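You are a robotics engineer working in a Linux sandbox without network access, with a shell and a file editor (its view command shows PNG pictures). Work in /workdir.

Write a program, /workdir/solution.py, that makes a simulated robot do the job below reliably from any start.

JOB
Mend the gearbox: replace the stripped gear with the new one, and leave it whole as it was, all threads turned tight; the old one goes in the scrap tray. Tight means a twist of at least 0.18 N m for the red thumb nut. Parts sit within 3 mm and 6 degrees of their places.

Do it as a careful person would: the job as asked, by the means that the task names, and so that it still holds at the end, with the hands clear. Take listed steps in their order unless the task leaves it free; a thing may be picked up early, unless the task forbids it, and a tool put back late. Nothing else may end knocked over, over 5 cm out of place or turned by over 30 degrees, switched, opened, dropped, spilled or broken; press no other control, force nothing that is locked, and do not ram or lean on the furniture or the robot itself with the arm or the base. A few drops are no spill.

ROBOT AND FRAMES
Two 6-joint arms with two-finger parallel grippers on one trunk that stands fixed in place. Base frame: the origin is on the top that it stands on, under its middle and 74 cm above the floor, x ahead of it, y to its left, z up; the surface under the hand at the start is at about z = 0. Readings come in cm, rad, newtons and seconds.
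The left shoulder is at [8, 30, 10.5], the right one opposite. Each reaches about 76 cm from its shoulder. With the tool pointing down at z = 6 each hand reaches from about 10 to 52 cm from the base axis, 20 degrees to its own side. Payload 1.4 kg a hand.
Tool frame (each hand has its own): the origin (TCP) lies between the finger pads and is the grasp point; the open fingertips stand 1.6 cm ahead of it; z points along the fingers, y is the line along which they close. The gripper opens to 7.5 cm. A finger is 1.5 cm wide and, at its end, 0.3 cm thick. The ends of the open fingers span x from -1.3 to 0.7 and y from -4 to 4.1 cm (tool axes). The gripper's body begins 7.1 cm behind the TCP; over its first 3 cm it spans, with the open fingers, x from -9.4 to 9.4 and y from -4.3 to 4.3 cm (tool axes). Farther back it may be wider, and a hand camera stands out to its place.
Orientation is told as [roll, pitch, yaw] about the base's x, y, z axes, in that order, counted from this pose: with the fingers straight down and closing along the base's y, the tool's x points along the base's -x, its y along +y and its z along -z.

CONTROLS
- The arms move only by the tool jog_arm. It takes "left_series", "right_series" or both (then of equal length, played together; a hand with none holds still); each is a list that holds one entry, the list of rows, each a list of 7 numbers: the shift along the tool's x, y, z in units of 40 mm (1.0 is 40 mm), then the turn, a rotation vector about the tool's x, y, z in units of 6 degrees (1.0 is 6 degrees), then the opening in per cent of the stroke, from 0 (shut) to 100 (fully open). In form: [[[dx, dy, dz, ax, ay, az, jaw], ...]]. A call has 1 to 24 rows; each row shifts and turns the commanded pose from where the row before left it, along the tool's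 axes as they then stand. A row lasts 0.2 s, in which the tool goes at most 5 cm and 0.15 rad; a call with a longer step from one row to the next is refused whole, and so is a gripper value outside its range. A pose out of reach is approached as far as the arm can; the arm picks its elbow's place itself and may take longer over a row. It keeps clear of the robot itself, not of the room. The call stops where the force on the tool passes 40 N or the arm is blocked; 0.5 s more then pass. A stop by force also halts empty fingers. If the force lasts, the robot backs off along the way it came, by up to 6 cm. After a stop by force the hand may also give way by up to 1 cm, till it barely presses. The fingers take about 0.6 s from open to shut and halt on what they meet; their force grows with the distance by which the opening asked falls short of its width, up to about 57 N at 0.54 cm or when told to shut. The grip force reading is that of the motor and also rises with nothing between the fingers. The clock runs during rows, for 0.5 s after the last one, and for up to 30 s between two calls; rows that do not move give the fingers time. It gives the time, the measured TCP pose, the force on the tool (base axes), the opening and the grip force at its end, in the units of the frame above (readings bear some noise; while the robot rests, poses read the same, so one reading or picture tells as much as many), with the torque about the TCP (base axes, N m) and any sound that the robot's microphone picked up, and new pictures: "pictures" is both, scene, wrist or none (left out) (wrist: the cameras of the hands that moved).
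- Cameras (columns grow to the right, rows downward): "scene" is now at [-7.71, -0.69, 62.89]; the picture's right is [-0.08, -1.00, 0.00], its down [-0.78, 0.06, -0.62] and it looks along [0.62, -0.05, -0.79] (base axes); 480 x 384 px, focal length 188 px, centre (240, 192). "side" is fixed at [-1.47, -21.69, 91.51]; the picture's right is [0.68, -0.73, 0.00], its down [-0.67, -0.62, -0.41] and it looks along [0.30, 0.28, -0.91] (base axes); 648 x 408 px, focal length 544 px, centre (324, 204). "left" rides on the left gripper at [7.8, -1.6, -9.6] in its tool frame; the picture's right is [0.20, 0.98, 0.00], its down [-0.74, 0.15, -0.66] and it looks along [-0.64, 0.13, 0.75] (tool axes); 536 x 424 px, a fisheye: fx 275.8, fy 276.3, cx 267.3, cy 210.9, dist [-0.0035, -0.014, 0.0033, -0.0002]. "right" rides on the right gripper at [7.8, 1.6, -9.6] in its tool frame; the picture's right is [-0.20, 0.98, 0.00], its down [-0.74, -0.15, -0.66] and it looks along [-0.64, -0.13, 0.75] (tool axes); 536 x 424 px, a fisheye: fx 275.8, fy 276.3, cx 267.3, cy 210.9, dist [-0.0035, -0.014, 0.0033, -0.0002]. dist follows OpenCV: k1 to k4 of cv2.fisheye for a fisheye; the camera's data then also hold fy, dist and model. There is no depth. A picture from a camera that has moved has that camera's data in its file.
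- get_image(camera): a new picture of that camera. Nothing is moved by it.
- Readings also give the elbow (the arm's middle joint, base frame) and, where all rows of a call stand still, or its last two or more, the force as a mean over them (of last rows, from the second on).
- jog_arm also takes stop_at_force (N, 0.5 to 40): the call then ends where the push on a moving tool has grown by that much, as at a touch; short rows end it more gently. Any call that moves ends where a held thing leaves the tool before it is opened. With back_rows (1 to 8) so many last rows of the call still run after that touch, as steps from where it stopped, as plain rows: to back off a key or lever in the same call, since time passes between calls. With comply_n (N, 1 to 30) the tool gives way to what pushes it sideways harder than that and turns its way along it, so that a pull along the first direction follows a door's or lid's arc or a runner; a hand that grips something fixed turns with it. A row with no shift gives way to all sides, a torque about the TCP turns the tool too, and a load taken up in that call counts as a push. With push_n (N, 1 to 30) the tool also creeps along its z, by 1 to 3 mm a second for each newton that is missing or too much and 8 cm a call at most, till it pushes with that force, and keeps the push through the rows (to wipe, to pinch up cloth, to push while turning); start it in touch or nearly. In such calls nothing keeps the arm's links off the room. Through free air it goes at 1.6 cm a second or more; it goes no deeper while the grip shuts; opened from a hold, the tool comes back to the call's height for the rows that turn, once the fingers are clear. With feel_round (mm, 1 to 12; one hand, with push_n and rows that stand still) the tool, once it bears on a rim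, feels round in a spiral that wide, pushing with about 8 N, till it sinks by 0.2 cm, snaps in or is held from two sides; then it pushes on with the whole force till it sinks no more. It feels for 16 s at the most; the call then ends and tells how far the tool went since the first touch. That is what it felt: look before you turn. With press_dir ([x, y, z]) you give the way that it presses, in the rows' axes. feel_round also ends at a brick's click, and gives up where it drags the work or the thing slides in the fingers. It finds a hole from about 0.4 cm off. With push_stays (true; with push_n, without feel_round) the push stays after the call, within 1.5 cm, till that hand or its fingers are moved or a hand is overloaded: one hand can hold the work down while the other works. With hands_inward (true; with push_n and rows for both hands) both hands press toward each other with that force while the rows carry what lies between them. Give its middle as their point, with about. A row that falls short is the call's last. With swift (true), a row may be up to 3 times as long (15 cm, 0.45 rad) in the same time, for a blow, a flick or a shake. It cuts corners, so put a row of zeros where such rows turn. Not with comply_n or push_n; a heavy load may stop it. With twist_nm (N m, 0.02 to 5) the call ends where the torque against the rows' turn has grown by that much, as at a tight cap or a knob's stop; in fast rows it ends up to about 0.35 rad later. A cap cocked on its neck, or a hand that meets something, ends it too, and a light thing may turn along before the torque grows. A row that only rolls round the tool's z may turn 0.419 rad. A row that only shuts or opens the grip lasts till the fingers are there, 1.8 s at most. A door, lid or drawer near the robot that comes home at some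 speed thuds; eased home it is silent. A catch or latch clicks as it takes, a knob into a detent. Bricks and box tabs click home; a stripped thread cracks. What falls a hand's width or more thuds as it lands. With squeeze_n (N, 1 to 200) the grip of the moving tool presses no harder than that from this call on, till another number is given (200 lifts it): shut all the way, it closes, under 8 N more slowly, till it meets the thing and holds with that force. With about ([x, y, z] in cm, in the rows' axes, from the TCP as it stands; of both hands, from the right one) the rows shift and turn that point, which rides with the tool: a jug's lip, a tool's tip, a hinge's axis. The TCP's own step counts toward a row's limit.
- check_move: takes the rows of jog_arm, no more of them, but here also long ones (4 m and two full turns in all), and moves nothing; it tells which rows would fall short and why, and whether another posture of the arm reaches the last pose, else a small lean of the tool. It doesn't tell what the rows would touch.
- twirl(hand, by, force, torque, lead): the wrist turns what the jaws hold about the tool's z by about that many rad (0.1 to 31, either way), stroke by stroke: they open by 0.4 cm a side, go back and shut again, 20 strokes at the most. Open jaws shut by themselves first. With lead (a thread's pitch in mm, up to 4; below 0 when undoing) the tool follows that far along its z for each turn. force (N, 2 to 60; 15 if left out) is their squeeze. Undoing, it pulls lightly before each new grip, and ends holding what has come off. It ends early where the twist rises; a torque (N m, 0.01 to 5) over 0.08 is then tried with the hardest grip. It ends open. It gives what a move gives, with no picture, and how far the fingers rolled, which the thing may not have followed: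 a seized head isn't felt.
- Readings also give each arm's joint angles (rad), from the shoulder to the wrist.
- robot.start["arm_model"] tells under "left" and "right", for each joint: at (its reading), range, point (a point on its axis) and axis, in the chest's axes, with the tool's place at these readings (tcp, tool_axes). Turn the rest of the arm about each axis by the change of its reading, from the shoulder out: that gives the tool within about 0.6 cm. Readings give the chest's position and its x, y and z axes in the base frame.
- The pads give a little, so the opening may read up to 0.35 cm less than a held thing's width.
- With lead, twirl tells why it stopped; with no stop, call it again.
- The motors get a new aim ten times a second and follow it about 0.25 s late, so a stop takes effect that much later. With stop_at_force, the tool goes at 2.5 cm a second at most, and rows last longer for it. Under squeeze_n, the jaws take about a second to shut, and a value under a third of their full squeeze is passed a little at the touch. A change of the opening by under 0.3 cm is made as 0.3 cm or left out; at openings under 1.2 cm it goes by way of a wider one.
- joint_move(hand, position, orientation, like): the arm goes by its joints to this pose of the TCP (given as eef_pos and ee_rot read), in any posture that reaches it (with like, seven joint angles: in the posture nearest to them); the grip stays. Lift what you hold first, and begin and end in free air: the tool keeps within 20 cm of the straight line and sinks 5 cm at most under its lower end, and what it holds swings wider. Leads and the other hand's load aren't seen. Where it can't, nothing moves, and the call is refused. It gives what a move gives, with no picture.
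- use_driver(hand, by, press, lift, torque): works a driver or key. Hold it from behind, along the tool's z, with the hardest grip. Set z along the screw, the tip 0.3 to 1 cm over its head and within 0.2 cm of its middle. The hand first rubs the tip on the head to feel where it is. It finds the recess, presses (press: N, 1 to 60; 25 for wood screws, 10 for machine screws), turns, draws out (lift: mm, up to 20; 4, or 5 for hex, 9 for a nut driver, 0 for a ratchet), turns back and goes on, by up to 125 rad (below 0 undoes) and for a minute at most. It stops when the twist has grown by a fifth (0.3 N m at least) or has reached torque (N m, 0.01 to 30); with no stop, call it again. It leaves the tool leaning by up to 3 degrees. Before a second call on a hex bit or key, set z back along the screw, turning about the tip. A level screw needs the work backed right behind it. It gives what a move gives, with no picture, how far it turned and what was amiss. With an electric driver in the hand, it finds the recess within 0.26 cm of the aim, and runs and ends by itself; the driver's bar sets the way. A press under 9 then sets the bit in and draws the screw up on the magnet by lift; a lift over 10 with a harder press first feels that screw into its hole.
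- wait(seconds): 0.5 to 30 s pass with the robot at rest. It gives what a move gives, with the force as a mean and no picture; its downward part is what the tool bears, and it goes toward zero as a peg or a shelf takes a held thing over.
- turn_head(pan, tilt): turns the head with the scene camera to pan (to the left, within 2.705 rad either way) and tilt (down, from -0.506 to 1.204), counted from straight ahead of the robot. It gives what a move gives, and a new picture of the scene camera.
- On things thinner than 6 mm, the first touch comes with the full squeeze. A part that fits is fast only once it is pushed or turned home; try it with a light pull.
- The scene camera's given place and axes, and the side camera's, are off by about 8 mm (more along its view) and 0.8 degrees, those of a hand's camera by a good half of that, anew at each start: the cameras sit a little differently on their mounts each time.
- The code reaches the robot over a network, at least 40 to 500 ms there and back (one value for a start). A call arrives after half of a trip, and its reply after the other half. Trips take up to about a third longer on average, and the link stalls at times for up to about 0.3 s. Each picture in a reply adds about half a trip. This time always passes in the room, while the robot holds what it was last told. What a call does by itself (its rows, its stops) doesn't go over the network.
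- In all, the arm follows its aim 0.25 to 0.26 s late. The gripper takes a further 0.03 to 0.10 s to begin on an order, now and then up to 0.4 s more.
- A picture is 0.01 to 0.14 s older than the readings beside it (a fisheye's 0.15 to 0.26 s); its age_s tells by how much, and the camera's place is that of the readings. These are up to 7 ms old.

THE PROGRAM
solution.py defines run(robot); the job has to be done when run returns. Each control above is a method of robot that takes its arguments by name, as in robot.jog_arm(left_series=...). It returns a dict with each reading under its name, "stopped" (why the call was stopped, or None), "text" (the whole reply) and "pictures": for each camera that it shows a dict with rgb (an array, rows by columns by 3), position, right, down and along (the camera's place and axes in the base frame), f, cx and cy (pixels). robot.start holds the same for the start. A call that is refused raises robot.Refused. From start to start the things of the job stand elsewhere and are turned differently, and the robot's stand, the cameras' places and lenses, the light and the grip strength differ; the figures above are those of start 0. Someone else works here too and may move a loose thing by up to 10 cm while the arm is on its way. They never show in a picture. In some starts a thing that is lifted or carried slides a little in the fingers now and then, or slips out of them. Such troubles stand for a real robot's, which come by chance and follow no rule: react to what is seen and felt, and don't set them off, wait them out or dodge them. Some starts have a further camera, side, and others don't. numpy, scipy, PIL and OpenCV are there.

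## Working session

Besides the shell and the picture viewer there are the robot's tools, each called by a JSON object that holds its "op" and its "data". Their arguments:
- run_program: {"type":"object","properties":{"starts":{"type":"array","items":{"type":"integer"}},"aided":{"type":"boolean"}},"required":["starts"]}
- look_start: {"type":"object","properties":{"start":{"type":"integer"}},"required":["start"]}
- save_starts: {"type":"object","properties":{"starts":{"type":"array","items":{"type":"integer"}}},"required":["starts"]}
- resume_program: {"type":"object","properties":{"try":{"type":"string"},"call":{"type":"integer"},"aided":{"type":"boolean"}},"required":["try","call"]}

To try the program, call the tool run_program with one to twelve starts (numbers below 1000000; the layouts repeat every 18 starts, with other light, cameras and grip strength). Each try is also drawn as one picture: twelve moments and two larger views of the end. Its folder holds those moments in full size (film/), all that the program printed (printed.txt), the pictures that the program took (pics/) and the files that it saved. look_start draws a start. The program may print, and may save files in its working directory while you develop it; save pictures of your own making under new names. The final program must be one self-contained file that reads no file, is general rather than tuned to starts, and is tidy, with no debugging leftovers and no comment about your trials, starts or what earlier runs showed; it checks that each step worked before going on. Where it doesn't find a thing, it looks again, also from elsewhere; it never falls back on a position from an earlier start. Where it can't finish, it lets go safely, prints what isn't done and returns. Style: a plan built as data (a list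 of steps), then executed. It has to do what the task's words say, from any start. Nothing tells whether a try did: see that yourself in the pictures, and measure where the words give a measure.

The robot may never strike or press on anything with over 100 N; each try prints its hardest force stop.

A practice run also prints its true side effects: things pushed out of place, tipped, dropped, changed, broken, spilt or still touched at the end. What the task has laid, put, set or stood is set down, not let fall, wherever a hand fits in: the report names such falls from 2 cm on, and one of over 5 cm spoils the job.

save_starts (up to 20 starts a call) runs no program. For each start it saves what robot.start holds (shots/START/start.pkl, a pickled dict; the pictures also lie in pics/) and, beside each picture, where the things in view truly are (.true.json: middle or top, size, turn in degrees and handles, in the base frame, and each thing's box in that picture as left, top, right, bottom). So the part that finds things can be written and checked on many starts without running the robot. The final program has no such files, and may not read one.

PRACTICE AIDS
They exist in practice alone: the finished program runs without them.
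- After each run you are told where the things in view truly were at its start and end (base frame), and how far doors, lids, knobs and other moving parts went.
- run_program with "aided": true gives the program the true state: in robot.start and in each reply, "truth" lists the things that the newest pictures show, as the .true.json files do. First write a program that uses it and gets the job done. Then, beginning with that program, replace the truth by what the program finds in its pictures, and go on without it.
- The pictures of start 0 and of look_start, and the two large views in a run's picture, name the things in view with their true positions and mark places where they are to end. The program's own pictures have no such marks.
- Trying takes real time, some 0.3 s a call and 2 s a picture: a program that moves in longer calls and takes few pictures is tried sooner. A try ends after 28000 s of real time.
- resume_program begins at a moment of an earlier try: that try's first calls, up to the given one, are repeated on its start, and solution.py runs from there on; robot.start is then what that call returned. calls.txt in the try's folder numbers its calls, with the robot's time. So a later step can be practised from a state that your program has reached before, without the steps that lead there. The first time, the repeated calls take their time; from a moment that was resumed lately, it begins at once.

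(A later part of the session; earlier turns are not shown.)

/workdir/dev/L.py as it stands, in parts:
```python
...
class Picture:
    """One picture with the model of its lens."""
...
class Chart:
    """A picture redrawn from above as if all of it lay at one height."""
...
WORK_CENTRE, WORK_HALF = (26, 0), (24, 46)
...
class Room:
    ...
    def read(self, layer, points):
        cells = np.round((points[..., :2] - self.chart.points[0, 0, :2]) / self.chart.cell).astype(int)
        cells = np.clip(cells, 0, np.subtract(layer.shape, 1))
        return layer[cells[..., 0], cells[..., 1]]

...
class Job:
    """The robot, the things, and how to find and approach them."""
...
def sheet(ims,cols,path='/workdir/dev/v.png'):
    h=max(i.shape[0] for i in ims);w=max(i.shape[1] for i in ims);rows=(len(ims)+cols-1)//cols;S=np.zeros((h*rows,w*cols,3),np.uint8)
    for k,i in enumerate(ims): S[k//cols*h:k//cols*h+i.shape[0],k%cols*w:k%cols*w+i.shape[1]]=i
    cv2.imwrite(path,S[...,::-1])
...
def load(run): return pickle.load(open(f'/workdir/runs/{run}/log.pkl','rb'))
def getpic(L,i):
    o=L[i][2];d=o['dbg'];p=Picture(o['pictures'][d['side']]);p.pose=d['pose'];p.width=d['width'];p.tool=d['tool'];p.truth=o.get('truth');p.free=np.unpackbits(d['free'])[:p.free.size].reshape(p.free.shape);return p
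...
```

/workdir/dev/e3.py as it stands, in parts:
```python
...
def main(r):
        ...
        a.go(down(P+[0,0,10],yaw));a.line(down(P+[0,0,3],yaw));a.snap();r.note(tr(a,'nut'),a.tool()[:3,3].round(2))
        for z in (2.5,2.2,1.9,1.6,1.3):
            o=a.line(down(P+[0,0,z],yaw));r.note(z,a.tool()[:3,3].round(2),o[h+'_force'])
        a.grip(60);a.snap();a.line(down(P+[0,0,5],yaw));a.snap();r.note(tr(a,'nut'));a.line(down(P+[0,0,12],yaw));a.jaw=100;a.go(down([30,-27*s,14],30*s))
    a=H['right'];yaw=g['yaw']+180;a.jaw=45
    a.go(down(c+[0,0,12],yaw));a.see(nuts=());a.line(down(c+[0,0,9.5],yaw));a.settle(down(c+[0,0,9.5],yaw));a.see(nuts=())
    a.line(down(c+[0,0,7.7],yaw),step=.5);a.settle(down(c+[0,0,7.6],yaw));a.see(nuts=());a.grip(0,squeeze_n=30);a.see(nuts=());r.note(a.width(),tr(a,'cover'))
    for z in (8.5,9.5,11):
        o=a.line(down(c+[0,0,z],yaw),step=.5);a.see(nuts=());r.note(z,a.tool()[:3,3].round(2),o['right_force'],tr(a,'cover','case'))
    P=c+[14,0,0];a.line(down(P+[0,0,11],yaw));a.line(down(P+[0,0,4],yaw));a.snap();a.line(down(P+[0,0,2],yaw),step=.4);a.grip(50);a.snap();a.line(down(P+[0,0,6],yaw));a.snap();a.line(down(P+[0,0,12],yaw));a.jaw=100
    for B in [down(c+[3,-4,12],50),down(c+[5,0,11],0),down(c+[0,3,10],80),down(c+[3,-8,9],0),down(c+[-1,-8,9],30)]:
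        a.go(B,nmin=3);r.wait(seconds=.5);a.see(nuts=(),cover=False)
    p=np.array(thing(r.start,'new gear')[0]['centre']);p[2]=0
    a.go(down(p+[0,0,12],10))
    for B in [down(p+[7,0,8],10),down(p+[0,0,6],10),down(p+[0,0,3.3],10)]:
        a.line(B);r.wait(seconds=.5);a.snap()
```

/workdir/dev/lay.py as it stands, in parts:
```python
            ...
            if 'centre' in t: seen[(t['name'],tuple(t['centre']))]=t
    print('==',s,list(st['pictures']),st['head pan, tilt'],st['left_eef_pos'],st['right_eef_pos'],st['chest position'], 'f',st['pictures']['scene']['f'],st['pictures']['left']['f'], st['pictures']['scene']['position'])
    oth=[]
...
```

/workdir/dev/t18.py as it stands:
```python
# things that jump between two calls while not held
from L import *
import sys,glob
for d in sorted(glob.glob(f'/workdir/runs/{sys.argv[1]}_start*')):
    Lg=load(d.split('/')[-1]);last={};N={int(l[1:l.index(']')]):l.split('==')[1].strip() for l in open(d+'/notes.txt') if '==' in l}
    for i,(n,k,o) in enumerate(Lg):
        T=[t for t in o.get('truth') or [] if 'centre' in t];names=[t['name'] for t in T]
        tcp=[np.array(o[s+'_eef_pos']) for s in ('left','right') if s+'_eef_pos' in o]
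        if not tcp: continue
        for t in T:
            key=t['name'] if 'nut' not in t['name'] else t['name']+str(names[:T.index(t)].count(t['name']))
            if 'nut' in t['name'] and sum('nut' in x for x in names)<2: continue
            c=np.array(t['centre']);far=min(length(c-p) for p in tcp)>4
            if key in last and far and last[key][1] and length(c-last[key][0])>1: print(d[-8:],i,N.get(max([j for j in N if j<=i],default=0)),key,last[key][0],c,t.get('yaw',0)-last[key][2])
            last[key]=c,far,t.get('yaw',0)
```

{"op": "run_program", "data": {"starts": [0,3,5,11,12,13,14,15,16,17], "aided": true}}

```text
start 0: the program ran to its end; ended at 1490 s after 681 calls; force stops 0; side effects: none; picture: runs/019_start0/film.png
truly, at the start (base frame, cm): gearbox case middle [20.2, 0.3, 3.2], turned -89.0 degrees; small gear middle [20.1, 5.1, 3.9], turned -89.0 degrees; large gear middle [20.3, -3.4, 3.9], turned -89.0 degrees; new gear middle [26.1, -26.0, 1.6], turned -102.0 degrees; gearbox cover middle [20.2, 0.3, 6.4], turned -89.0 degrees; red thumb nut middle [20.0, 8.7, 6.4], turned -89.0 degrees; red thumb nut middle [20.5, -8.1, 6.4], turned -89.0 degrees; stripped gear middle [20.4, 1.5, 3.9], turned -80.0 degrees; scrap tray top [29.7, 20.9, 0.4], turned -113.0 degrees; scrap tray middle [29.7, 20.9, 1.6], turned -113.0 degrees; blue spares tray middle [27.8, -33.0, 0.5], turned -110.0 degrees; green plug middle [26.0, 43.2, 0.7], turned 180.0 degrees; blue plug middle [20.7, 43.4, 0.7], turned -180.0 degrees; gearbox leaflet middle [56.7, -5.5, 13.3], turned -94.0 degrees; shirt basket middle [34.0, -63.2, 4.0], turned 180.0 degrees; teal club t-shirt middle [33.1, -64.2, 3.9], its own corners (two of the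 hem, then the upper outer ends) [[41.2, -64.7, 0.6], [33.6, -66.5, 0.5], [31.5, -54.4, 0.5], [39.2, -71.5, 0.7]], the middle of its top edge [23.9, -58.9, 0.6], 17% lying open
truly, at the end (base frame, cm): gearbox case middle [20.2, 0.3, 3.2], turned -90.0 degrees; small gear middle [20.2, 5.1, 3.9], turned -90.0 degrees; large gear middle [20.3, -3.4, 3.9], turned -89.0 degrees; new gear middle [20.2, 1.4, 3.9], turned -66.0 degrees; gearbox cover middle [20.2, 0.3, 6.3], turned -90.0 degrees; red thumb nut middle [20.2, 8.7, 6.4], turned 80.0 degrees; red thumb nut middle [20.3, -8.1, 6.4], turned -95.0 degrees; stripped gear middle [29.6, 21.3, 1.6], turned 14.0 degrees; scrap tray top [29.7, 20.9, 0.4], turned -113.0 degrees; blue spares tray middle [27.8, -33.0, 0.5], turned -110.0 degrees; scrap tray middle [29.7, 20.9, 1.6], turned -113.0 degrees; green plug middle [26.0, 43.2, 0.7], turned 180.0 degrees; blue plug middle [20.7, 43.4, 0.7], turned -180.0 degrees; yellow plug middle [15.5, 43.2, 0.7], turned 180.0 degrees; teal club t-shirt middle [33.1, -64.2, 3.9], its own corners (two of the hem, then the upper outer ends) [[41.2, -64.7, 0.6], [33.6, -66.5, 0.5], [31.5, -54.4, 0.5], [39.2, -71.5, 0.7]], the middle of its top edge [23.9, -58.9, 0.6], 17% lying open; shirt basket middle [34.0, -63.2, 4.0], turned 180.0 degrees
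The gearbox is mended.

start 3: the program ran to its end; ended at 1243 s after 675 calls; force stops 0; side effects: none; picture: runs/019_start3/film.png
truly, at the start (base frame, cm): gearbox case middle [25.1, -2.9, 3.2], turned -86.0 degrees; small gear middle [24.7, 1.9, 3.9], turned -86.0 degrees; large gear middle [25.3, -6.6, 3.9], turned -86.0 degrees; new gear middle [18.7, -24.2, 1.6], turned -80.0 degrees; gearbox cover middle [25.1, -2.9, 6.4], turned -86.0 degrees; red thumb nut middle [24.5, 5.5, 6.4], turned -86.0 degrees; red thumb nut middle [25.6, -11.3, 6.4], turned -86.0 degrees; stripped gear middle [25.1, -1.7, 3.9], turned -78.0 degrees; scrap tray top [21.7, 20.6, 0.4], turned -97.0 degrees; blue spares tray middle [22.9, -30.1, 0.5], turned -88.0 degrees; gearbox leaflet middle [47.9, -8.7, 13.3], turned -85.0 degrees; scrap tray middle [21.7, 20.6, 1.6], turned -97.0 degrees; green plug middle [21.0, 43.2, 0.7], turned 180.0 degrees; yellow plug middle [10.5, 43.2, 0.7], turned 180.0 degrees; shirt basket middle [29.0, -63.2, 4.0], turned 180.0 degrees; teal club t-shirt middle [28.1, -64.2, 3.9], its own corners (two of the hem, then the upper outer ends) [[36.2, -64.7, 0.6], [28.6, -66.5, 0.5], [26.5, -54.4, 0.5], [34.2, -71.5, 0.7]], the middle of its top edge [18.9, -58.9, 0.6], 17% lying open
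truly, at the end (base frame, cm): gearbox case middle [25.1, -2.9, 3.2], turned -87.0 degrees; small gear middle [24.8, 1.9, 3.9], turned -87.0 degrees; large gear middle [25.3, -6.6, 3.9], turned -87.0 degrees; new gear middle [25.0, -1.7, 3.9], turned -14.0 degrees; gearbox cover middle [25.2, -3.0, 6.3], turned -87.0 degrees; red thumb nut middle [24.6, 5.5, 6.4], turned -33.0 degrees; red thumb nut middle [25.6, -11.3, 6.4], turned -92.0 degrees; stripped gear middle [21.9, 21.0, 1.6], turned 2.0 degrees; scrap tray top [21.7, 20.6, 0.4], turned -97.0 degrees; blue spares tray middle [22.9, -30.1, 0.5], turned -88.0 degrees; scrap tray middle [21.7, 20.6, 1.6], turned -97.0 degrees; green plug middle [21.0, 43.2, 0.7], turned 180.0 degrees; blue plug middle [15.7, 43.4, 0.7], turned -180.0 degrees; yellow plug middle [10.5, 43.2, 0.7], turned 180.0 degrees; gearbox leaflet middle [47.9, -8.7, 13.3], turned -85.0 degrees; shirt basket middle [29.0, -63.2, 4.0], turned 180.0 degrees
The gearbox is mended.

start 5: the program ran to its end; ended at 1302 s after 705 calls; force stops 0; side effects: none; picture: runs/019_start5/film.png
truly, at the start (base frame, cm): gearbox case middle [30.6, 0.4, 3.2], turned -115.0 degrees; small gear middle [32.6, 4.7, 3.9], turned -115.0 degrees; large gear middle [29.0, -3.0, 3.9], turned -115.0 degrees; new gear middle [26.1, -20.0, 1.6], turned -83.0 degrees; gearbox cover middle [30.6, 0.4, 6.4], turned -115.0 degrees; red thumb nut middle [34.1, 8.0, 6.4], turned -115.0 degrees; red thumb nut middle [27.0, -7.3, 6.4], turned -115.0 degrees; stripped gear middle [31.2, 1.4, 3.9], turned -107.0 degrees; scrap tray top [28.3, 24.3, 0.4], turned -115.0 degrees; blue spares tray middle [30.0, -26.2, 0.5], turned -92.0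 degrees; scrap tray middle [28.3, 24.3, 1.6], turned -115.0 degrees; green plug middle [26.0, 48.2, 0.7], turned 180.0 degrees; blue plug middle [20.7, 48.4, 0.7], turned -180.0 degrees; shirt basket middle [34.0, -58.2, 4.0], turned 180.0 degrees; teal club t-shirt middle [33.1, -59.2, 3.9], its own corners (two of the hem, then the upper outer ends) [[41.2, -59.7, 0.6], [33.6, -61.5, 0.5], [31.5, -49.4, 0.5], [39.2, -66.5, 0.7]], the middle of its top edge [23.9, -53.9, 0.6], 17% lying open; yellow plug middle [15.5, 48.2, 0.7], turned 180.0 degrees
truly, at the end (base frame, cm): gearbox case middle [30.6, 0.4, 3.2], turned -115.0 degrees; small gear middle [32.6, 4.7, 3.9], turned -115.0 degrees; large gear middle [29.0, -3.0, 3.9], turned -115.0 degrees; new gear middle [31.0, 1.4, 3.9], turned -74.0 degrees; gearbox cover middle [30.6, 0.4, 6.3], turned -115.0 degrees; red thumb nut middle [34.1, 8.0, 6.4], turned -130.0 degrees; red thumb nut middle [27.0, -7.2, 6.4], turned -128.0 degrees; stripped gear middle [28.6, 24.3, 1.6], turned -122.0 degrees; scrap tray top [28.3, 24.3, 0.4], turned -115.0 degrees; scrap tray middle [28.3, 24.3, 1.6], turned -115.0 degrees; blue spares tray middle [30.0, -26.2, 0.5], turned -92.0 degrees; green plug middle [26.0, 48.2, 0.7], turned 180.0 degrees; teal club t-shirt middle [33.1, -59.2, 3.9], its own corners (two of the hem, then the upper outer ends) [[41.2, -59.7, 0.6], [33.6, -61.5, 0.5], [31.5, -49.4, 0.5], [39.2, -66.5, 0.7]], the middle of its top edge [23.9, -53.9, 0.6], 17% lying open; shirt basket middle [34.0, -58.2, 4.0], turned 180.0 degrees; gearbox leaflet middle [55.6, -0.4, 13.3], turned -94.0 degrees
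The gearbox is mended.

start 11: the program ran to its end; ended at 1228 s after 695 calls; force stops 0; side effects: none; picture: runs/019_start11/film.png
truly, at the start (base frame, cm): gearbox case middle [25.2, 3.0, 3.2], turned -96.0 degrees; small gear middle [25.7, 7.8, 3.9], turned -96.0 degrees; large gear middle [24.9, -0.7, 3.9], turned -96.0 degrees; new gear middle [25.1, -21.9, 1.6], turned -92.0 degrees; gearbox cover middle [25.2, 3.0, 6.4], turned -96.0 degrees; red thumb nut middle [26.0, 11.4, 6.4], turned -96.0 degrees; red thumb nut middle [24.4, -5.4, 6.4], turned -96.0 degrees; stripped gear middle [25.5, 4.1, 3.9], turned -87.0 degrees; scrap tray top [23.8, 28.0, 0.4], turned -121.0 degrees; blue spares tray middle [27.9, -28.5, 0.5], turned -101.0 degrees; scrap tray middle [23.8, 28.0, 1.6], turned -121.0 degrees; green plug middle [26.0, 48.2, 0.7], turned 180.0 degrees; gearbox leaflet middle [55.6, -5.6, 13.3], turned -78.0 degrees; blue plug middle [20.7, 48.4, 0.7], turned -180.0 degrees; shirt basket middle [34.0, -58.2, 4.0], turned 180.0 degrees; teal club t-shirt middle [33.1, -59.2, 3.9], its own corners (two of the hem, then the upper outer ends) [[41.2, -59.7, 0.6], [33.6, -61.5, 0.5], [31.5, -49.4, 0.5], [39.2, -66.5, 0.7]], the middle of its top edge [23.9, -53.9, 0.6], 17% lying open
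truly, at the end (base frame, cm): gearbox case middle [25.2, 3.0, 3.2], turned -96.0 degrees; small gear middle [25.6, 7.8, 3.9], turned -96.0 degrees; large gear middle [24.8, -0.7, 3.9], turned -96.0 degrees; new gear middle [25.3, 4.1, 3.9], turned -88.0 degrees; gearbox cover middle [25.1, 3.1, 6.3], turned -96.0 degrees; red thumb nut middle [26.0, 11.4, 6.4], turned -22.0 degrees; red thumb nut middle [24.3, -5.4, 6.4], turned -110.0 degrees; stripped gear middle [23.8, 28.4, 1.6], turned -37.0 degrees; scrap tray top [23.8, 28.0, 0.4], turned -121.0 degrees; scrap tray middle [23.8, 28.0, 1.6], turned -121.0 degrees; blue spares tray middle [28.0, -28.9, 0.5], turned -100.0 degrees; green plug middle [26.0, 48.2, 0.7], turned 180.0 degrees; teal club t-shirt middle [33.1, -59.2, 3.9], its own corners (two of the hem, then the upper outer ends) [[41.2, -59.7, 0.6], [33.6, -61.5, 0.5], [31.5, -49.4, 0.5], [39.2, -66.5, 0.7]], the middle of its top edge [23.9, -53.9, 0.6], 17% lying open; shirt basket middle [34.0, -58.2, 4.0], turned 180.0 degrees; gearbox leaflet middle [55.6, -5.6, 13.3], turned -78.0 degrees
The gearbox is mended.

start 12: the program ran to its end; ended at 1324 s after 746 calls; force stops 0; side effects: none; picture: runs/019_start12/film.png
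truly, at the start (base frame, cm): gearbox case middle [33.3, -1.0, 3.2], turned -74.0 degrees; small gear middle [32.0, 3.6, 3.9], turned -74.0 degrees; large gear middle [34.4, -4.6, 3.9], turned -74.0 degrees; new gear middle [23.5, -23.5, 1.6], turned -72.0 degrees; gearbox cover middle [33.3, -1.0, 6.4], turned -74.0 degrees; red thumb nut middle [31.0, 7.0, 6.4], turned -74.0 degrees; red thumb nut middle [35.7, -9.1, 6.4], turned -74.0 degrees; stripped gear middle [33.1, 0.2, 3.9], turned -65.0 degrees; scrap tray top [31.6, 21.2, 0.4], turned -105.0 degrees; scrap tray middle [31.6, 21.2, 1.6], turned -105.0 degrees; blue spares tray middle [28.5, -28.7, 0.5], turned -80.0 degrees; green plug middle [26.0, 43.2, 0.7], turned 180.0 degrees; gearbox leaflet middle [56.3, -13.7, 13.3], turned -91.0 degrees; blue plug middle [20.7, 43.4, 0.7], turned -180.0 degrees; yellow plug middle [15.5, 43.2, 0.7], turned 180.0 degrees; shirt basket middle [34.0, -63.2, 4.0], turned 180.0 degrees
truly, at the end (base frame, cm): gearbox case middle [33.4, -1.0, 3.2], turned -74.0 degrees; small gear middle [32.0, 3.6, 3.9], turned -74.0 degrees; large gear middle [34.4, -4.6, 3.9], turned -74.0 degrees; new gear middle [33.0, 0.1, 3.9], turned 0.0 degrees; gearbox cover middle [33.3, -1.1, 6.3], turned -73.0 degrees; red thumb nut middle [31.0, 7.0, 6.4], turned -88.0 degrees; red thumb nut middle [35.8, -9.1, 6.4], turned -89.0 degrees; stripped gear middle [31.7, 21.4, 1.6], turned 5.0 degrees; scrap tray top [31.6, 21.2, 0.4], turned -105.0 degrees; blue spares tray middle [28.5, -28.7, 0.5], turned -80.0 degrees; scrap tray middle [31.6, 21.2, 1.6], turned -105.0 degrees; green plug middle [26.0, 43.2, 0.7], turned 180.0 degrees; blue plug middle [20.7, 43.4, 0.7], turned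 -180.0 degrees; yellow plug middle [15.5, 43.2, 0.7], turned 180.0 degrees; gearbox leaflet middle [56.3, -13.7, 13.3], turned -91.0 degrees; teal club t-shirt middle [33.1, -64.2, 3.9], its own corners (two of the hem, then the upper outer ends) [[41.2, -64.7, 0.6], [33.6, -66.5, 0.5], [31.5, -54.4, 0.5], [39.2, -71.5, 0.7]], the middle of its top edge [23.9, -58.9, 0.6], 17% lying open
fit the new gear - the new gear is not where it was
The gearbox is mended.

start 13: the program ran to its end; ended at 1325 s after 707 calls; force stops 0; side effects: none; picture: runs/019_start13/film.png
truly, at the start (base frame, cm): gearbox case middle [34.2, -7.0, 3.2], turned -98.0 degrees; small gear middle [35.0, -2.3, 3.9], turned -98.0 degrees; large gear middle [33.7, -10.7, 3.9], turned -98.0 degrees; new gear middle [25.8, -28.1, 1.6], turned -83.0 degrees; gearbox cover middle [34.2, -7.0, 6.4], turned -98.0 degrees; red thumb nut middle [35.5, 1.3, 6.4], turned -98.0 degrees; red thumb nut middle [33.0, -15.4, 6.4], turned -98.0 degrees; stripped gear middle [34.6, -5.9, 3.9], turned -90.0 degrees; scrap tray top [31.1, 18.7, 0.4], turned -59.0 degrees; blue spares tray middle [29.7, -34.2, 0.5], turned -91.0 degrees; scrap tray middle [31.1, 18.7, 1.6], turned -59.0 degrees; green plug middle [26.0, 43.2, 0.7], turned 180.0 degrees; blue plug middle [20.7, 43.4, 0.7], turned -180.0 degrees; gearbox leaflet middle [56.4, -8.5, 13.3], turned -92.0 degrees; yellow plug middle [15.5, 43.2, 0.7], turned 180.0 degrees; shirt basket middle [34.0, -63.2, 4.0], turned 180.0 degrees
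truly, at the end (base frame, cm): gearbox case middle [34.2, -7.0, 3.2], turned -98.0 degrees; small gear middle [34.9, -2.3, 3.9], turned -99.0 degrees; large gear middle [33.7, -10.7, 3.9], turned -98.0 degrees; new gear middle [34.4, -5.9, 3.9], turned -58.0 degrees; gearbox cover middle [34.2, -7.1, 6.3], turned -99.0 degrees; red thumb nut middle [35.4, 1.3, 6.4], turned -95.0 degrees; red thumb nut middle [33.0, -15.3, 6.4], turned -107.0 degrees; stripped gear middle [31.2, 19.1, 1.6], turned -6.0 degrees; scrap tray top [31.1, 18.7, 0.4], turned -59.0 degrees; blue spares tray middle [29.7, -34.2, 0.5], turned -91.0 degrees; scrap tray middle [31.1, 18.7, 1.6], turned -59.0 degrees; green plug middle [26.0, 43.2, 0.7], turned 180.0 degrees; blue plug middle [20.7, 43.4, 0.7], turned -180.0 degrees; yellow plug middle [15.5, 43.2, 0.7], turned 180.0 degrees; shirt basket middle [34.0, -63.2, 4.0], turned 180.0 degrees; teal club t-shirt middle [33.1, -64.2, 3.9], its own corners (two of the hem, then the upper outer ends) [[41.2, -64.7, 0.6], [33.6, -66.5, 0.5], [31.5, -54.4, 0.5], [39.2, -71.5, 0.7]], the middle of its top edge [23.9, -58.9, 0.6], 17% lying open
The gearbox is mended.

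start 14: the program ran to its end; ended at 1252 s after 689 calls; force stops 0; side effects: none; picture: runs/019_start14/film.png
truly, at the start (base frame, cm): gearbox case middle [21.9, -6.7, 3.2], turned -95.0 degrees; small gear middle [22.3, -1.9, 3.9], turned -95.0 degrees; large gear middle [21.6, -10.4, 3.9], turned -95.0 degrees; new gear middle [25.3, -27.5, 1.6], turned -78.0 degrees; gearbox cover middle [21.9, -6.7, 6.4], turned -95.0 degrees; red thumb nut middle [22.6, 1.7, 6.4], turned -95.0 degrees; red thumb nut middle [21.2, -15.1, 6.4], turned -95.0 degrees; stripped gear middle [22.1, -5.6, 3.9], turned -86.0 degrees; scrap tray top [26.9, 19.5, 0.4], turned -78.0 degrees; blue spares tray middle [29.7, -33.2, 0.5], turned -86.0 degrees; scrap tray middle [26.9, 19.5, 1.6], turned -78.0 degrees; green plug middle [26.0, 43.2, 0.7], turned 180.0 degrees; gearbox leaflet middle [54.6, -10.1, 13.3], turned -84.0 degrees; blue plug middle [20.7, 43.4, 0.7], turned -180.0 degrees; shirt basket middle [34.0, -63.2, 4.0], turned 180.0 degrees; teal club t-shirt middle [33.1, -64.2, 3.9], its own corners (two of the hem, then the upper outer ends) [[41.2, -64.7, 0.6], [33.6, -66.5, 0.5], [31.5, -54.4, 0.5], [39.2, -71.5, 0.7]], the middle of its top edge [23.9, -58.9, 0.6], 17% lying open
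truly, at the end (base frame, cm): gearbox case middle [21.9, -6.7, 3.2], turned -95.0 degrees; small gear middle [22.3, -1.9, 3.9], turned -95.0 degrees; large gear middle [21.6, -10.4, 3.9], turned -95.0 degrees; new gear middle [22.0, -5.6, 3.9], turned -21.0 degrees; gearbox cover middle [22.0, -6.8, 6.3], turned -95.0 degrees; red thumb nut middle [22.6, 1.7, 6.4], turned -133.0 degrees; red thumb nut middle [21.2, -15.1, 6.4], turned -7.0 degrees; stripped gear middle [26.8, 19.8, 1.6], turned 6.0 degrees; scrap tray top [26.9, 19.5, 0.4], turned -78.0 degrees; blue spares tray middle [29.7, -33.2, 0.5], turned -86.0 degrees; scrap tray middle [26.9, 19.5, 1.6], turned -78.0 degrees; green plug middle [26.0, 43.2, 0.7], turned 180.0 degrees; blue plug middle [20.7, 43.4, 0.7], turned -180.0 degrees; yellow plug middle [15.5, 43.2, 0.7], turned 180.0 degrees; gearbox leaflet middle [54.6, -10.1, 13.3], turned -84.0 degrees; shirt basket middle [34.0, -63.2, 4.0], turned 180.0 degrees
fit the new gear - the new gear is not where it was
The gearbox is mended.

start 15: the program ran to its end; ended at 1335 s after 719 calls; force stops 0; side effects: none; picture: runs/019_start15/film.png
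truly, at the start (base frame, cm): gearbox case middle [27.8, -1.7, 3.2], turned -129.0 degrees; small gear middle [30.8, 2.0, 3.9], turned -129.0 degrees; large gear middle [25.5, -4.6, 3.9], turned -129.0 degrees; new gear middle [23.1, -25.9, 1.6], turned -81.0 degrees; gearbox cover middle [27.8, -1.7, 6.4], turned -129.0 degrees; red thumb nut middle [33.1, 4.8, 6.4], turned -129.0 degrees; red thumb nut middle [22.5, -8.2, 6.4], turned -129.0 degrees; stripped gear middle [28.6, -0.9, 3.9], turned -121.0 degrees; scrap tray top [28.0, 22.3, 0.4], turned -58.0 degrees; blue spares tray middle [27.2, -31.8, 0.5], turned -89.0 degrees; scrap tray middle [28.0, 22.3, 1.6], turned -58.0 degrees; green plug middle [26.0, 43.2, 0.7], turned 180.0 degrees; blue plug middle [20.7, 43.4, 0.7], turned -180.0 degrees; gearbox leaflet middle [57.5, -10.2, 13.3], turned -81.0 degrees; yellow plug middle [15.5, 43.2, 0.7], turned 180.0 degrees; shirt basket middle [34.0, -63.2, 4.0], turned 180.0 degrees
truly, at the end (base frame, cm): gearbox case middle [27.8, -1.7, 3.2], turned -130.0 degrees; small gear middle [30.9, 2.0, 3.9], turned -131.0 degrees; large gear middle [25.5, -4.6, 3.9], turned -132.0 degrees; new gear middle [28.6, -0.9, 3.9], turned -72.0 degrees; gearbox cover middle [27.8, -1.8, 6.3], turned -130.0 degrees; red thumb nut middle [33.2, 4.7, 6.4], turned -148.0 degrees; red thumb nut middle [22.5, -8.2, 6.4], turned -128.0 degrees; stripped gear middle [28.3, 22.3, 1.6], turned -128.0 degrees; scrap tray top [28.0, 22.3, 0.4], turned -58.0 degrees; blue spares tray middle [27.2, -31.8, 0.5], turned -89.0 degrees; scrap tray middle [28.0, 22.3, 1.6], turned -58.0 degrees; green plug middle [26.0, 43.2, 0.7], turned 180.0 degrees; blue plug middle [20.7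, 43.4, 0.7], turned -180.0 degrees; yellow plug middle [15.5, 43.2, 0.7], turned 180.0 degrees; teal club t-shirt middle [33.1, -64.2, 3.9], its own corners (two of the hem, then the upper outer ends) [[41.2, -64.7, 0.6], [33.6, -66.5, 0.5], [31.5, -54.4, 0.5], [39.2, -71.5, 0.7]], the middle of its top edge [23.9, -58.9, 0.6], 17% lying open; shirt basket middle [34.0, -63.2, 4.0], turned 180.0 degrees
The gearbox is mended.

start 16: the program ran to its end; ended at 1418 s after 687 calls; force stops 0; side effects: none; picture: runs/019_start16/film.png
truly, at the start (base frame, cm): gearbox case middle [12.4, -7.7, 3.2], turned -94.0 degrees; small gear middle [12.7, -2.9, 3.9], turned -94.0 degrees; large gear middle [12.2, -11.4, 3.9], turned -94.0 degrees; new gear middle [24.6, -28.1, 1.6], turned -78.0 degrees; gearbox cover middle [12.4, -7.7, 6.4], turned -94.0 degrees; red thumb nut middle [13.0, 0.7, 6.4], turned -94.0 degrees; red thumb nut middle [11.9, -16.1, 6.4], turned -94.0 degrees; stripped gear middle [12.6, -6.5, 3.9], turned -85.0 degrees; scrap tray top [25.8, 17.1, 0.4], turned -101.0 degrees; blue spares tray middle [29.1, -33.8, 0.5], turned -86.0 degrees; scrap tray middle [25.8, 17.1, 1.6], turned -101.0 degrees; green plug middle [26.0, 43.2, 0.7], turned 180.0 degrees; blue plug middle [20.7, 43.4, 0.7], turned -180.0 degrees; gearbox leaflet middle [55.5, 7.1, 13.3], turned -107.0 degrees; shirt basket middle [34.0, -63.2, 4.0], turned 180.0 degrees; teal club t-shirt middle [33.1, -64.2, 3.9], its own corners (two of the hem, then the upper outer ends) [[41.2, -64.7, 0.6], [33.6, -66.5, 0.5], [31.5, -54.4, 0.5], [39.2, -71.5, 0.7]], the middle of its top edge [23.9, -58.9, 0.6], 17% lying open
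truly, at the end (base frame, cm): gearbox case middle [12.3, -7.7, 3.2], turned -93.0 degrees; small gear middle [12.6, -2.9, 3.9], turned -93.0 degrees; large gear middle [12.1, -11.4, 3.9], turned -93.0 degrees; new gear middle [12.4, -6.5, 3.9], turned 46.0 degrees; gearbox cover middle [12.4, -7.7, 6.3], turned -94.0 degrees; red thumb nut middle [12.8, 0.7, 6.4], turned -8.0 degrees; red thumb nut middle [11.9, -16.1, 6.4], turned 87.0 degrees; stripped gear middle [26.0, 17.4, 1.6], turned -63.0 degrees; scrap tray top [25.8, 17.1, 0.4], turned -101.0 degrees; blue spares tray middle [29.1, -33.8, 0.5], turned -86.0 degrees; scrap tray middle [25.8, 17.1, 1.6], turned -101.0 degrees; green plug middle [26.0, 43.2, 0.7], turned 180.0 degrees; blue plug middle [20.7, 43.4, 0.7], turned -180.0 degrees; yellow plug middle [15.5, 43.2, 0.7], turned 180.0 degrees; teal club t-shirt middle [33.1, -64.2, 3.9], its own corners (two of the hem, then the upper outer ends) [[41.2, -64.7, 0.6], [33.6, -66.5, 0.5], [31.5, -54.4, 0.5], [39.2, -71.5, 0.7]], the middle of its top edge [23.9, -58.9, 0.6], 17% lying open; shirt basket middle [34.0, -63.2, 4.0], turned 180.0 degrees
The gearbox is mended.

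start 17: the program ran to its end; ended at 1380 s after 678 calls; force stops 0; side effects: none; picture: runs/019_start17/film.png
truly, at the start (base frame, cm): gearbox case middle [20.3, -3.0, 3.2], turned -32.0 degrees; small gear middle [16.3, -0.4, 3.9], turned -32.0 degrees; large gear middle [23.5, -4.9, 3.9], turned -32.0 degrees; new gear middle [26.7, -23.3, 1.6], turned -84.0 degrees; gearbox cover middle [20.3, -3.0, 6.4], turned -32.0 degrees; red thumb nut middle [13.2, 1.5, 6.4], turned -32.0 degrees; red thumb nut middle [27.4, -7.4, 6.4], turned -32.0 degrees; stripped gear middle [19.4, -2.2, 3.9], turned -24.0 degrees; scrap tray top [28.9, 19.1, 0.4], turned -95.0 degrees; blue spares tray middle [30.4, -29.4, 0.5], turned -92.0 degrees; scrap tray middle [28.9, 19.1, 1.6], turned -95.0 degrees; green plug middle [26.0, 43.2, 0.7], turned 180.0 degrees; blue plug middle [20.7, 43.4, 0.7], turned -180.0 degrees; gearbox leaflet middle [56.3, -0.2, 13.3], turned -92.0 degrees; shirt basket middle [34.0, -63.2, 4.0], turned 180.0 degrees; teal club t-shirt middle [33.1, -64.2, 3.9], its own corners (two of the hem, then the upper outer ends) [[41.2, -64.7, 0.6], [33.6, -66.5, 0.5], [31.5, -54.4, 0.5], [39.2, -71.5, 0.7]], the middle of its top edge [23.9, -58.9, 0.6], 17% lying open
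truly, at the end (base frame, cm): gearbox case middle [20.3, -2.9, 3.2], turned -32.0 degrees; small gear middle [16.2, -0.4, 3.9], turned -32.0 degrees; large gear middle [23.4, -4.9, 3.9], turned -32.0 degrees; new gear middle [19.3, -2.3, 3.9], turned 9.0 degrees; gearbox cover middle [20.4, -3.0, 6.3], turned -32.0 degrees; red thumb nut middle [13.1, 1.5, 6.4], turned -35.0 degrees; red thumb nut middle [27.4, -7.4, 6.4], turned -36.0 degrees; stripped gear middle [29.0, 19.5, 1.6], turned 37.0 degrees; scrap tray top [28.9, 19.1, 0.4], turned -95.0 degrees; blue spares tray middle [30.4, -29.4, 0.5], turned -92.0 degrees; scrap tray middle [28.9, 19.1, 1.6], turned -95.0 degrees; green plug middle [26.0, 43.2, 0.7], turned 180.0 degrees; blue plug middle [20.7, 43.4, 0.7], turned -180.0 degrees; teal club t-shirt middle [33.1, -64.2, 3.9], its own corners (two of the hem, then the upper outer ends) [[41.2, -64.7, 0.6], [33.6, -66.5, 0.5], [31.5, -54.4, 0.5], [39.2, -71.5, 0.7]], the middle of its top edge [23.9, -58.9, 0.6], 17% lying open; shirt basket middle [34.0, -63.2, 4.0], turned 180.0 degrees; gearbox leaflet middle [56.3, -0.2, 13.3], turned -92.0 degrees
The gearbox is mended.
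```

```bash
cd /workdir; cp -r src dev/src019; python3 dev/t20.py 019; cd dev; python3 t18.py 019 | cut -c1-160 | head; python3 - <<'EOF'
from L import *
Lg=load('019_start11');last=None
N={int(l[1:l.index(']')]):l.split('==')[1].strip() for l in open('/workdir/runs/019_start11/notes.txt') if '==' in l}
for i,(n,k,o) in enumerate(Lg):
    t=[t for t in o.get('truth') or [] if 'blue spares' in t['name'] and 'centre' in t]
    if t and t[0]['centre']!=last: last=t[0]['centre'];print(i,N.get(max([j for j in N if j<=i],default=0)),last,t[0]['size'],o.get('right_eef_pos'),o.get('right_force'))
EOF
```

```text
019_start0 calls 680 pecks [1, 1] tw ['0.55>0.41', '0.52>0.44'] h ['5.70', '5.67'] off ['6.34', '6.26'] | 
019_start3 calls 674 pecks [1, 1] tw ['0.52>0.41', '0.61>0.49'] h ['5.58', '5.74'] off ['6.19', '6.35'] | 
019_start5 calls 703 pecks [2, 1] tw ['0.52>0.41', '0.43>0.35'] h ['5.66', '5.55'] off ['6.25', '6.21'] | 
019_start11 calls 694 pecks [1, 1] tw ['0.53>0.40', '0.43>0.39'] h ['5.63', '5.58'] off ['6.32', '6.28'] | 
019_start12 calls 745 pecks [1, 1] tw ['0.39>0.32', '0.61>0.47'] h ['5.70', '5.59'] off ['6.36', '6.17'] | [298] new gear is not where it was
019_start13 calls 706 pecks [1, 1] tw ['0.70>0.54', '0.50>0.38'] h ['5.65', '5.76'] off ['6.32', '6.37'] | 
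019_start14 calls 688 pecks [1, 1] tw ['0.45>0.37', '0.60>0.45'] h ['5.59', '5.71'] off ['6.25', '6.25'] | [289] new gear is not where it was
019_start15 calls 718 pecks [1, 1] tw ['0.49>0.41', '0.62>0.52'] h ['5.60', '5.63'] off ['6.21', '6.16'] | 
019_start16 calls 686 pecks [1, 1] tw ['0.49>0.42', '0.43>0.35'] h ['5.60', '5.66'] off ['6.26', '6.19'] | 
019_start17 calls 677 pecks [1, 1] tw ['0.49>0.36', '0.50>0.39'] h ['5.66', '5.71'] off ['6.20', '6.45'] | 
settle 0.05 93 tries 2.9 exhausted 0.16 err [0.04 0.07 0.16]
settle 0.07 60 tries 1.5 exhausted 0.13 err [0.04 0.07 0.18]
settle 0.12 390 tries 0.4 exhausted 0.41 err [0.09 0.16 0.28]
free twist [-0.02  0.01  0.04  0.06  0.09]
_start12 296 fit the new gear new gear [ 23.5 -23.5   1.6] [ 23.8 -29.2   1.6] 0.0
_start14 287 fit the new gear new gear [ 25.3 -27.5   1.6] [ 28.3 -35.7   1.6] 4.0
0 look over the table [27.9, -28.5, 0.5] [25.0, 20.0, 1.0] [39.85, -29.57, 11.9] [0.3, 1.0, -0.2]
395 screw the right nut on tight [28.0, -28.9, 0.5] [25.0, 20.0, 1.0] [18.5, -14.76, 2.33] [-2.2, 0.1, 5.0]
```

```bash
cd /workdir; awk -F'[][]' '$2>=385 && $2<=412' runs/019_start11/notes.txt | cut -c1-150; grep -n "places right nut\|set down right" -A2 runs/019_start11/notes.txt | cut -c1-150 | head; cd dev; python3 - <<'EOF'
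from L import *
Lg=load('019_start11')
idx=[i for i in range(385,400) if 'dbg' in Lg[i][2]];print(idx)
for i in range(392,400):
    o=Lg[i][2];print(i,Lg[i][0],o.get('right_eef_pos'),o.get('right_ee_rot'),o.get('right_force'),o.get('right_width'))
sheet([getpic(Lg,i).rgb for i in idx[-2:]],2)
EOF
```

```text
[387] fit right nut 67 0.68 [18.40 -16.32 -0.86 -0.33 -0.43 -30.62] e[-0.70 -0.42 -0.46] tilt23
[387] fit right nut 66 0.66 [18.41 -16.32 -0.87 -0.31 -0.43 -30.66] e[-0.69 -0.42 -0.47] tilt23
[390] fit right nut 49 0.43 [17.43 -15.91 0.80 0.20 -2.06 -30.63] e[-1.67 -0.01 1.20] tilt23
[390] fit right nut 49 0.43 [17.43 -15.91 0.79 0.30 -2.10 -30.57] e[-1.67 -0.01 1.19] tilt23
[390] fit right nut 59 0.43 [17.49 -15.89 0.87 1.23 -6.36 -30.56] e[-1.61 0.01 1.27] tilt23
[390] fit right nut 58 0.45 [17.49 -15.87 0.87 2.26 -6.13 -32.24] e[-1.61 0.03 1.27] tilt23
[390] fit right nut 52 0.43 [17.45 -16.23 0.90 -12.84 -7.77 -26.85] e[-1.65 -0.33 1.30] tilt23
[390] fit right nut 77 0.77 [18.55 -16.36 -0.18 1.66 -23.71 -32.59] e[-0.55 -0.46 0.22] tilt23
[390] fit right nut 64 0.70 [18.57 -16.35 -0.15 0.62 -25.00 -27.53] e[-0.53 -0.45 0.25] tilt23
[394] right settle 0.07 3 4 [-0.06 -0.00 -0.11]
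[398] choose right [23.74 -5.18 7.91] -6.28 0.03 1.00
[405] right settle 0.05 0 8 [-0.02 0.03 -0.05]
[407] watch right nut [1/0.00 58/1.00 58/1.00] [0.15 -0.01 0.43 0.21 -1.10 0.00] e[-1.06 -0.22 -0.02] tilt1
[407] line up 0.18 e[-1.06 -0.22 -0.02] tilt1 e[-0.83 -0.29 -0.07] y-1
[412] right settle 0.05 4 8 [-0.03 -0.02 0.03]
44:[125] places right nut 840 [0.35]
45-[126] choose right [18.00 -16.00 2.10] -30.00 0.08 1.22
46-[130] watch right nut [50/0.83 51/0.84 50/0.83] [0.06 -0.01 0.06 -0.00 -0.03 -0.00] e[-0.95 -0.24 -0.08]
47:[131] set down right nut 0.43 [0.20 -1.60 11.70]
48-[134] == undo the left nut
49-[138] choose left [25.17 11.27 7.66] -21.34 0.21 0.32
[387, 390]
392 jog_arm [18.29, -14.78, 2.36] [0.115, -0.412, -0.396] [-1.2, -1.8, 3.5] 4.03
393 jog_arm [18.39, -14.95, 2.39] [0.11, -0.417, -0.393] [-1.2, 1.0, 0.9] 4.03
394 jog_arm [18.4, -14.94, 2.34] [0.108, -0.415, -0.393] [-1.4, -0.1, 5.1] 4.03
395 jog_arm [18.5, -14.76, 2.33] [0.119, -0.408, -0.395] [-2.2, 0.1, 5.0] 2.48
396 jog_arm [18.37, -15.03, 5.53] [0.113, -0.408, -0.396] [-0.3, -0.8, -1.1] 2.48
397 jog_arm [19.58, -15.65, 11.85] [0.028, -0.012, -0.593] [-0.3, -0.4, -1.0] 2.48
398 check_move None None None None
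399 jog_arm [24.35, -4.18, 11.19] [0.031, -0.021, -0.157] [-1.4, -1.3, -0.9] 2.48
```

View /workdir/dev/v.png

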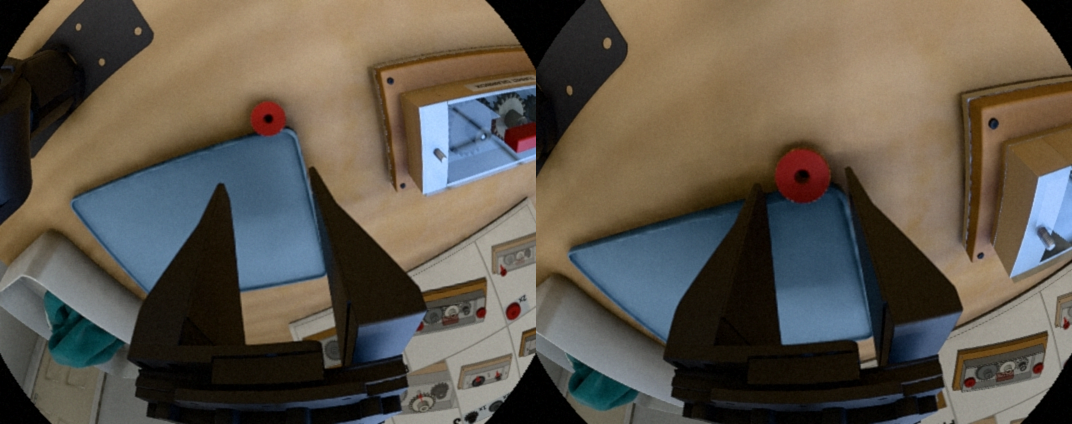

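```bash
cd /workdir/dev; cat > t21.py <<'EOF'
from L import *
import glob,sys
np.set_printoptions(precision=1,suppress=True)
for d in sorted(glob.glob('/workdir/runs/01[89]_start*')):
    N=open(d+'/notes.txt').read().split('\n');e=lambda l:np.array([float(x) for x in re.search(r'e\[([^\]]*)\]',l).group(1).split()[:2]])
    sv={k:e([l for l in N if 'survey '+k in l][-1]) for k in ('gearbox','scrap tray','new gear')}
    h={k:e([l for l in N if 'watch '+k in l][0]) for k in ('right nut','left nut')}
    print(d[-8:],*sv.values(),'| hand err at parking',*h.values(),'| mismatch R',h['right nut']-sv['new gear'],'L',h['left nut']-sv['scrap tray'])
job=Job.__new__(Job);S=pickle.load(open('/workdir/runs/019_start11/states.pkl','rb'));st=pickle.loads(S[sorted(S)[3]]);r=st['room']
im=np.uint8(np.clip(np.stack([r['flat'],r['open'],r['flat']],-1)*40,0,255));i,j=np.round((np.array([18,-16])-r['points'][0,0,:2])/.5).astype(int);im[i,j]=255,0,0
Lg=load('019_start11');p=Picture(Lg[1][2]['pictures']['scene']);c=np.uint8(np.clip(Chart(p,0,WORK_CENTRE,WORK_HALF,.5).colours,0,255));c[i,j]=255,0,0
sheet([cv2.resize(x[::-1,::-1],None,fx=3,fy=3,interpolation=0) for x in (im,c)],2)
EOF
python3 t21.py
```

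```text
8_start2 [0.9 1.6] [0.7 1.5] [0.8 1.8] | hand err at parking [ 0.5 -0.4] [1.3 0.1] | mismatch R [-0.2 -2.1] L [ 0.6 -1.4]
8_start8 [0.7 0.8] [0.5 0.6] [0.7 1.4] | hand err at parking [-0.  -0.3] [-1.7  0.2] | mismatch R [-0.7 -1.7] L [-2.2 -0.4]
9_start0 [1.4 0.5] [ 0.7 -0.5] [1.4 1. ] | hand err at parking [-0.1 -0.2] [-0.1  0.1] | mismatch R [-1.5 -1.2] L [-0.8  0.7]
_start11 [ 2.  -0.6] [ 1.8 -0.4] [ 1.6 -1.6] | hand err at parking [-0.9 -0.2] [-0.5  0.1] | mismatch R [-2.6  1.4] L [-2.3  0.5]
_start12 [-1.3  0.2] [-1.6 -0.4] [-1.2  0.2] | hand err at parking [ 0.3 -0.2] [-1.4 -0.5] | mismatch R [ 1.6 -0.4] L [ 0.2 -0.1]
_start13 [0.2 0.6] [-0.3  0.5] [0.2 0.8] | hand err at parking [-0.6 -0.2] [-0.5 -0.1] | mismatch R [-0.8 -1.1] L [-0.2 -0.6]
_start14 [-0.7 -0.5] [-0.9 -1.1] [-0.8 -0.2] | hand err at parking [-1.1 -0.3] [-1.3  0.5] | mismatch R [-0.3 -0.1] L [-0.4  1.6]
_start15 [1.  0.1] [1.2 0.5] [ 0.7 -0.3] | hand err at parking [ 0.8 -0.5] [-1.1  0.3] | mismatch R [ 0.1 -0.2] L [-2.3 -0.2]
_start16 [0.8 0.5] [1.  0.5] [1.1 0.6] | hand err at parking [ 0.7 -0.1] [0.5 0.1] | mismatch R [-0.5 -0.8] L [-0.5 -0.4]
_start17 [-1.1 -0.2] [-1.7 -0.7] [-1.7  0.6] | hand err at parking [ 0.4 -0.9] [-0.8  0.2] | mismatch R [ 2.1 -1.5] L [0.9 0.9]
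9_start3 [0.9 0.9] [0.7 1. ] [0.6 0.7] | hand err at parking [ 0.2 -0.1] [0.4 0.2] | mismatch R [-0.4 -0.8] L [-0.3 -0.8]
9_start5 [-0.6 -0.4] [-0.7 -1.1] [-0.6 -0.2] | hand err at parking [-0.5 -0.1] [-0.5  0.3] | mismatch R [0.1 0.2] L [0.2 1.4]
```

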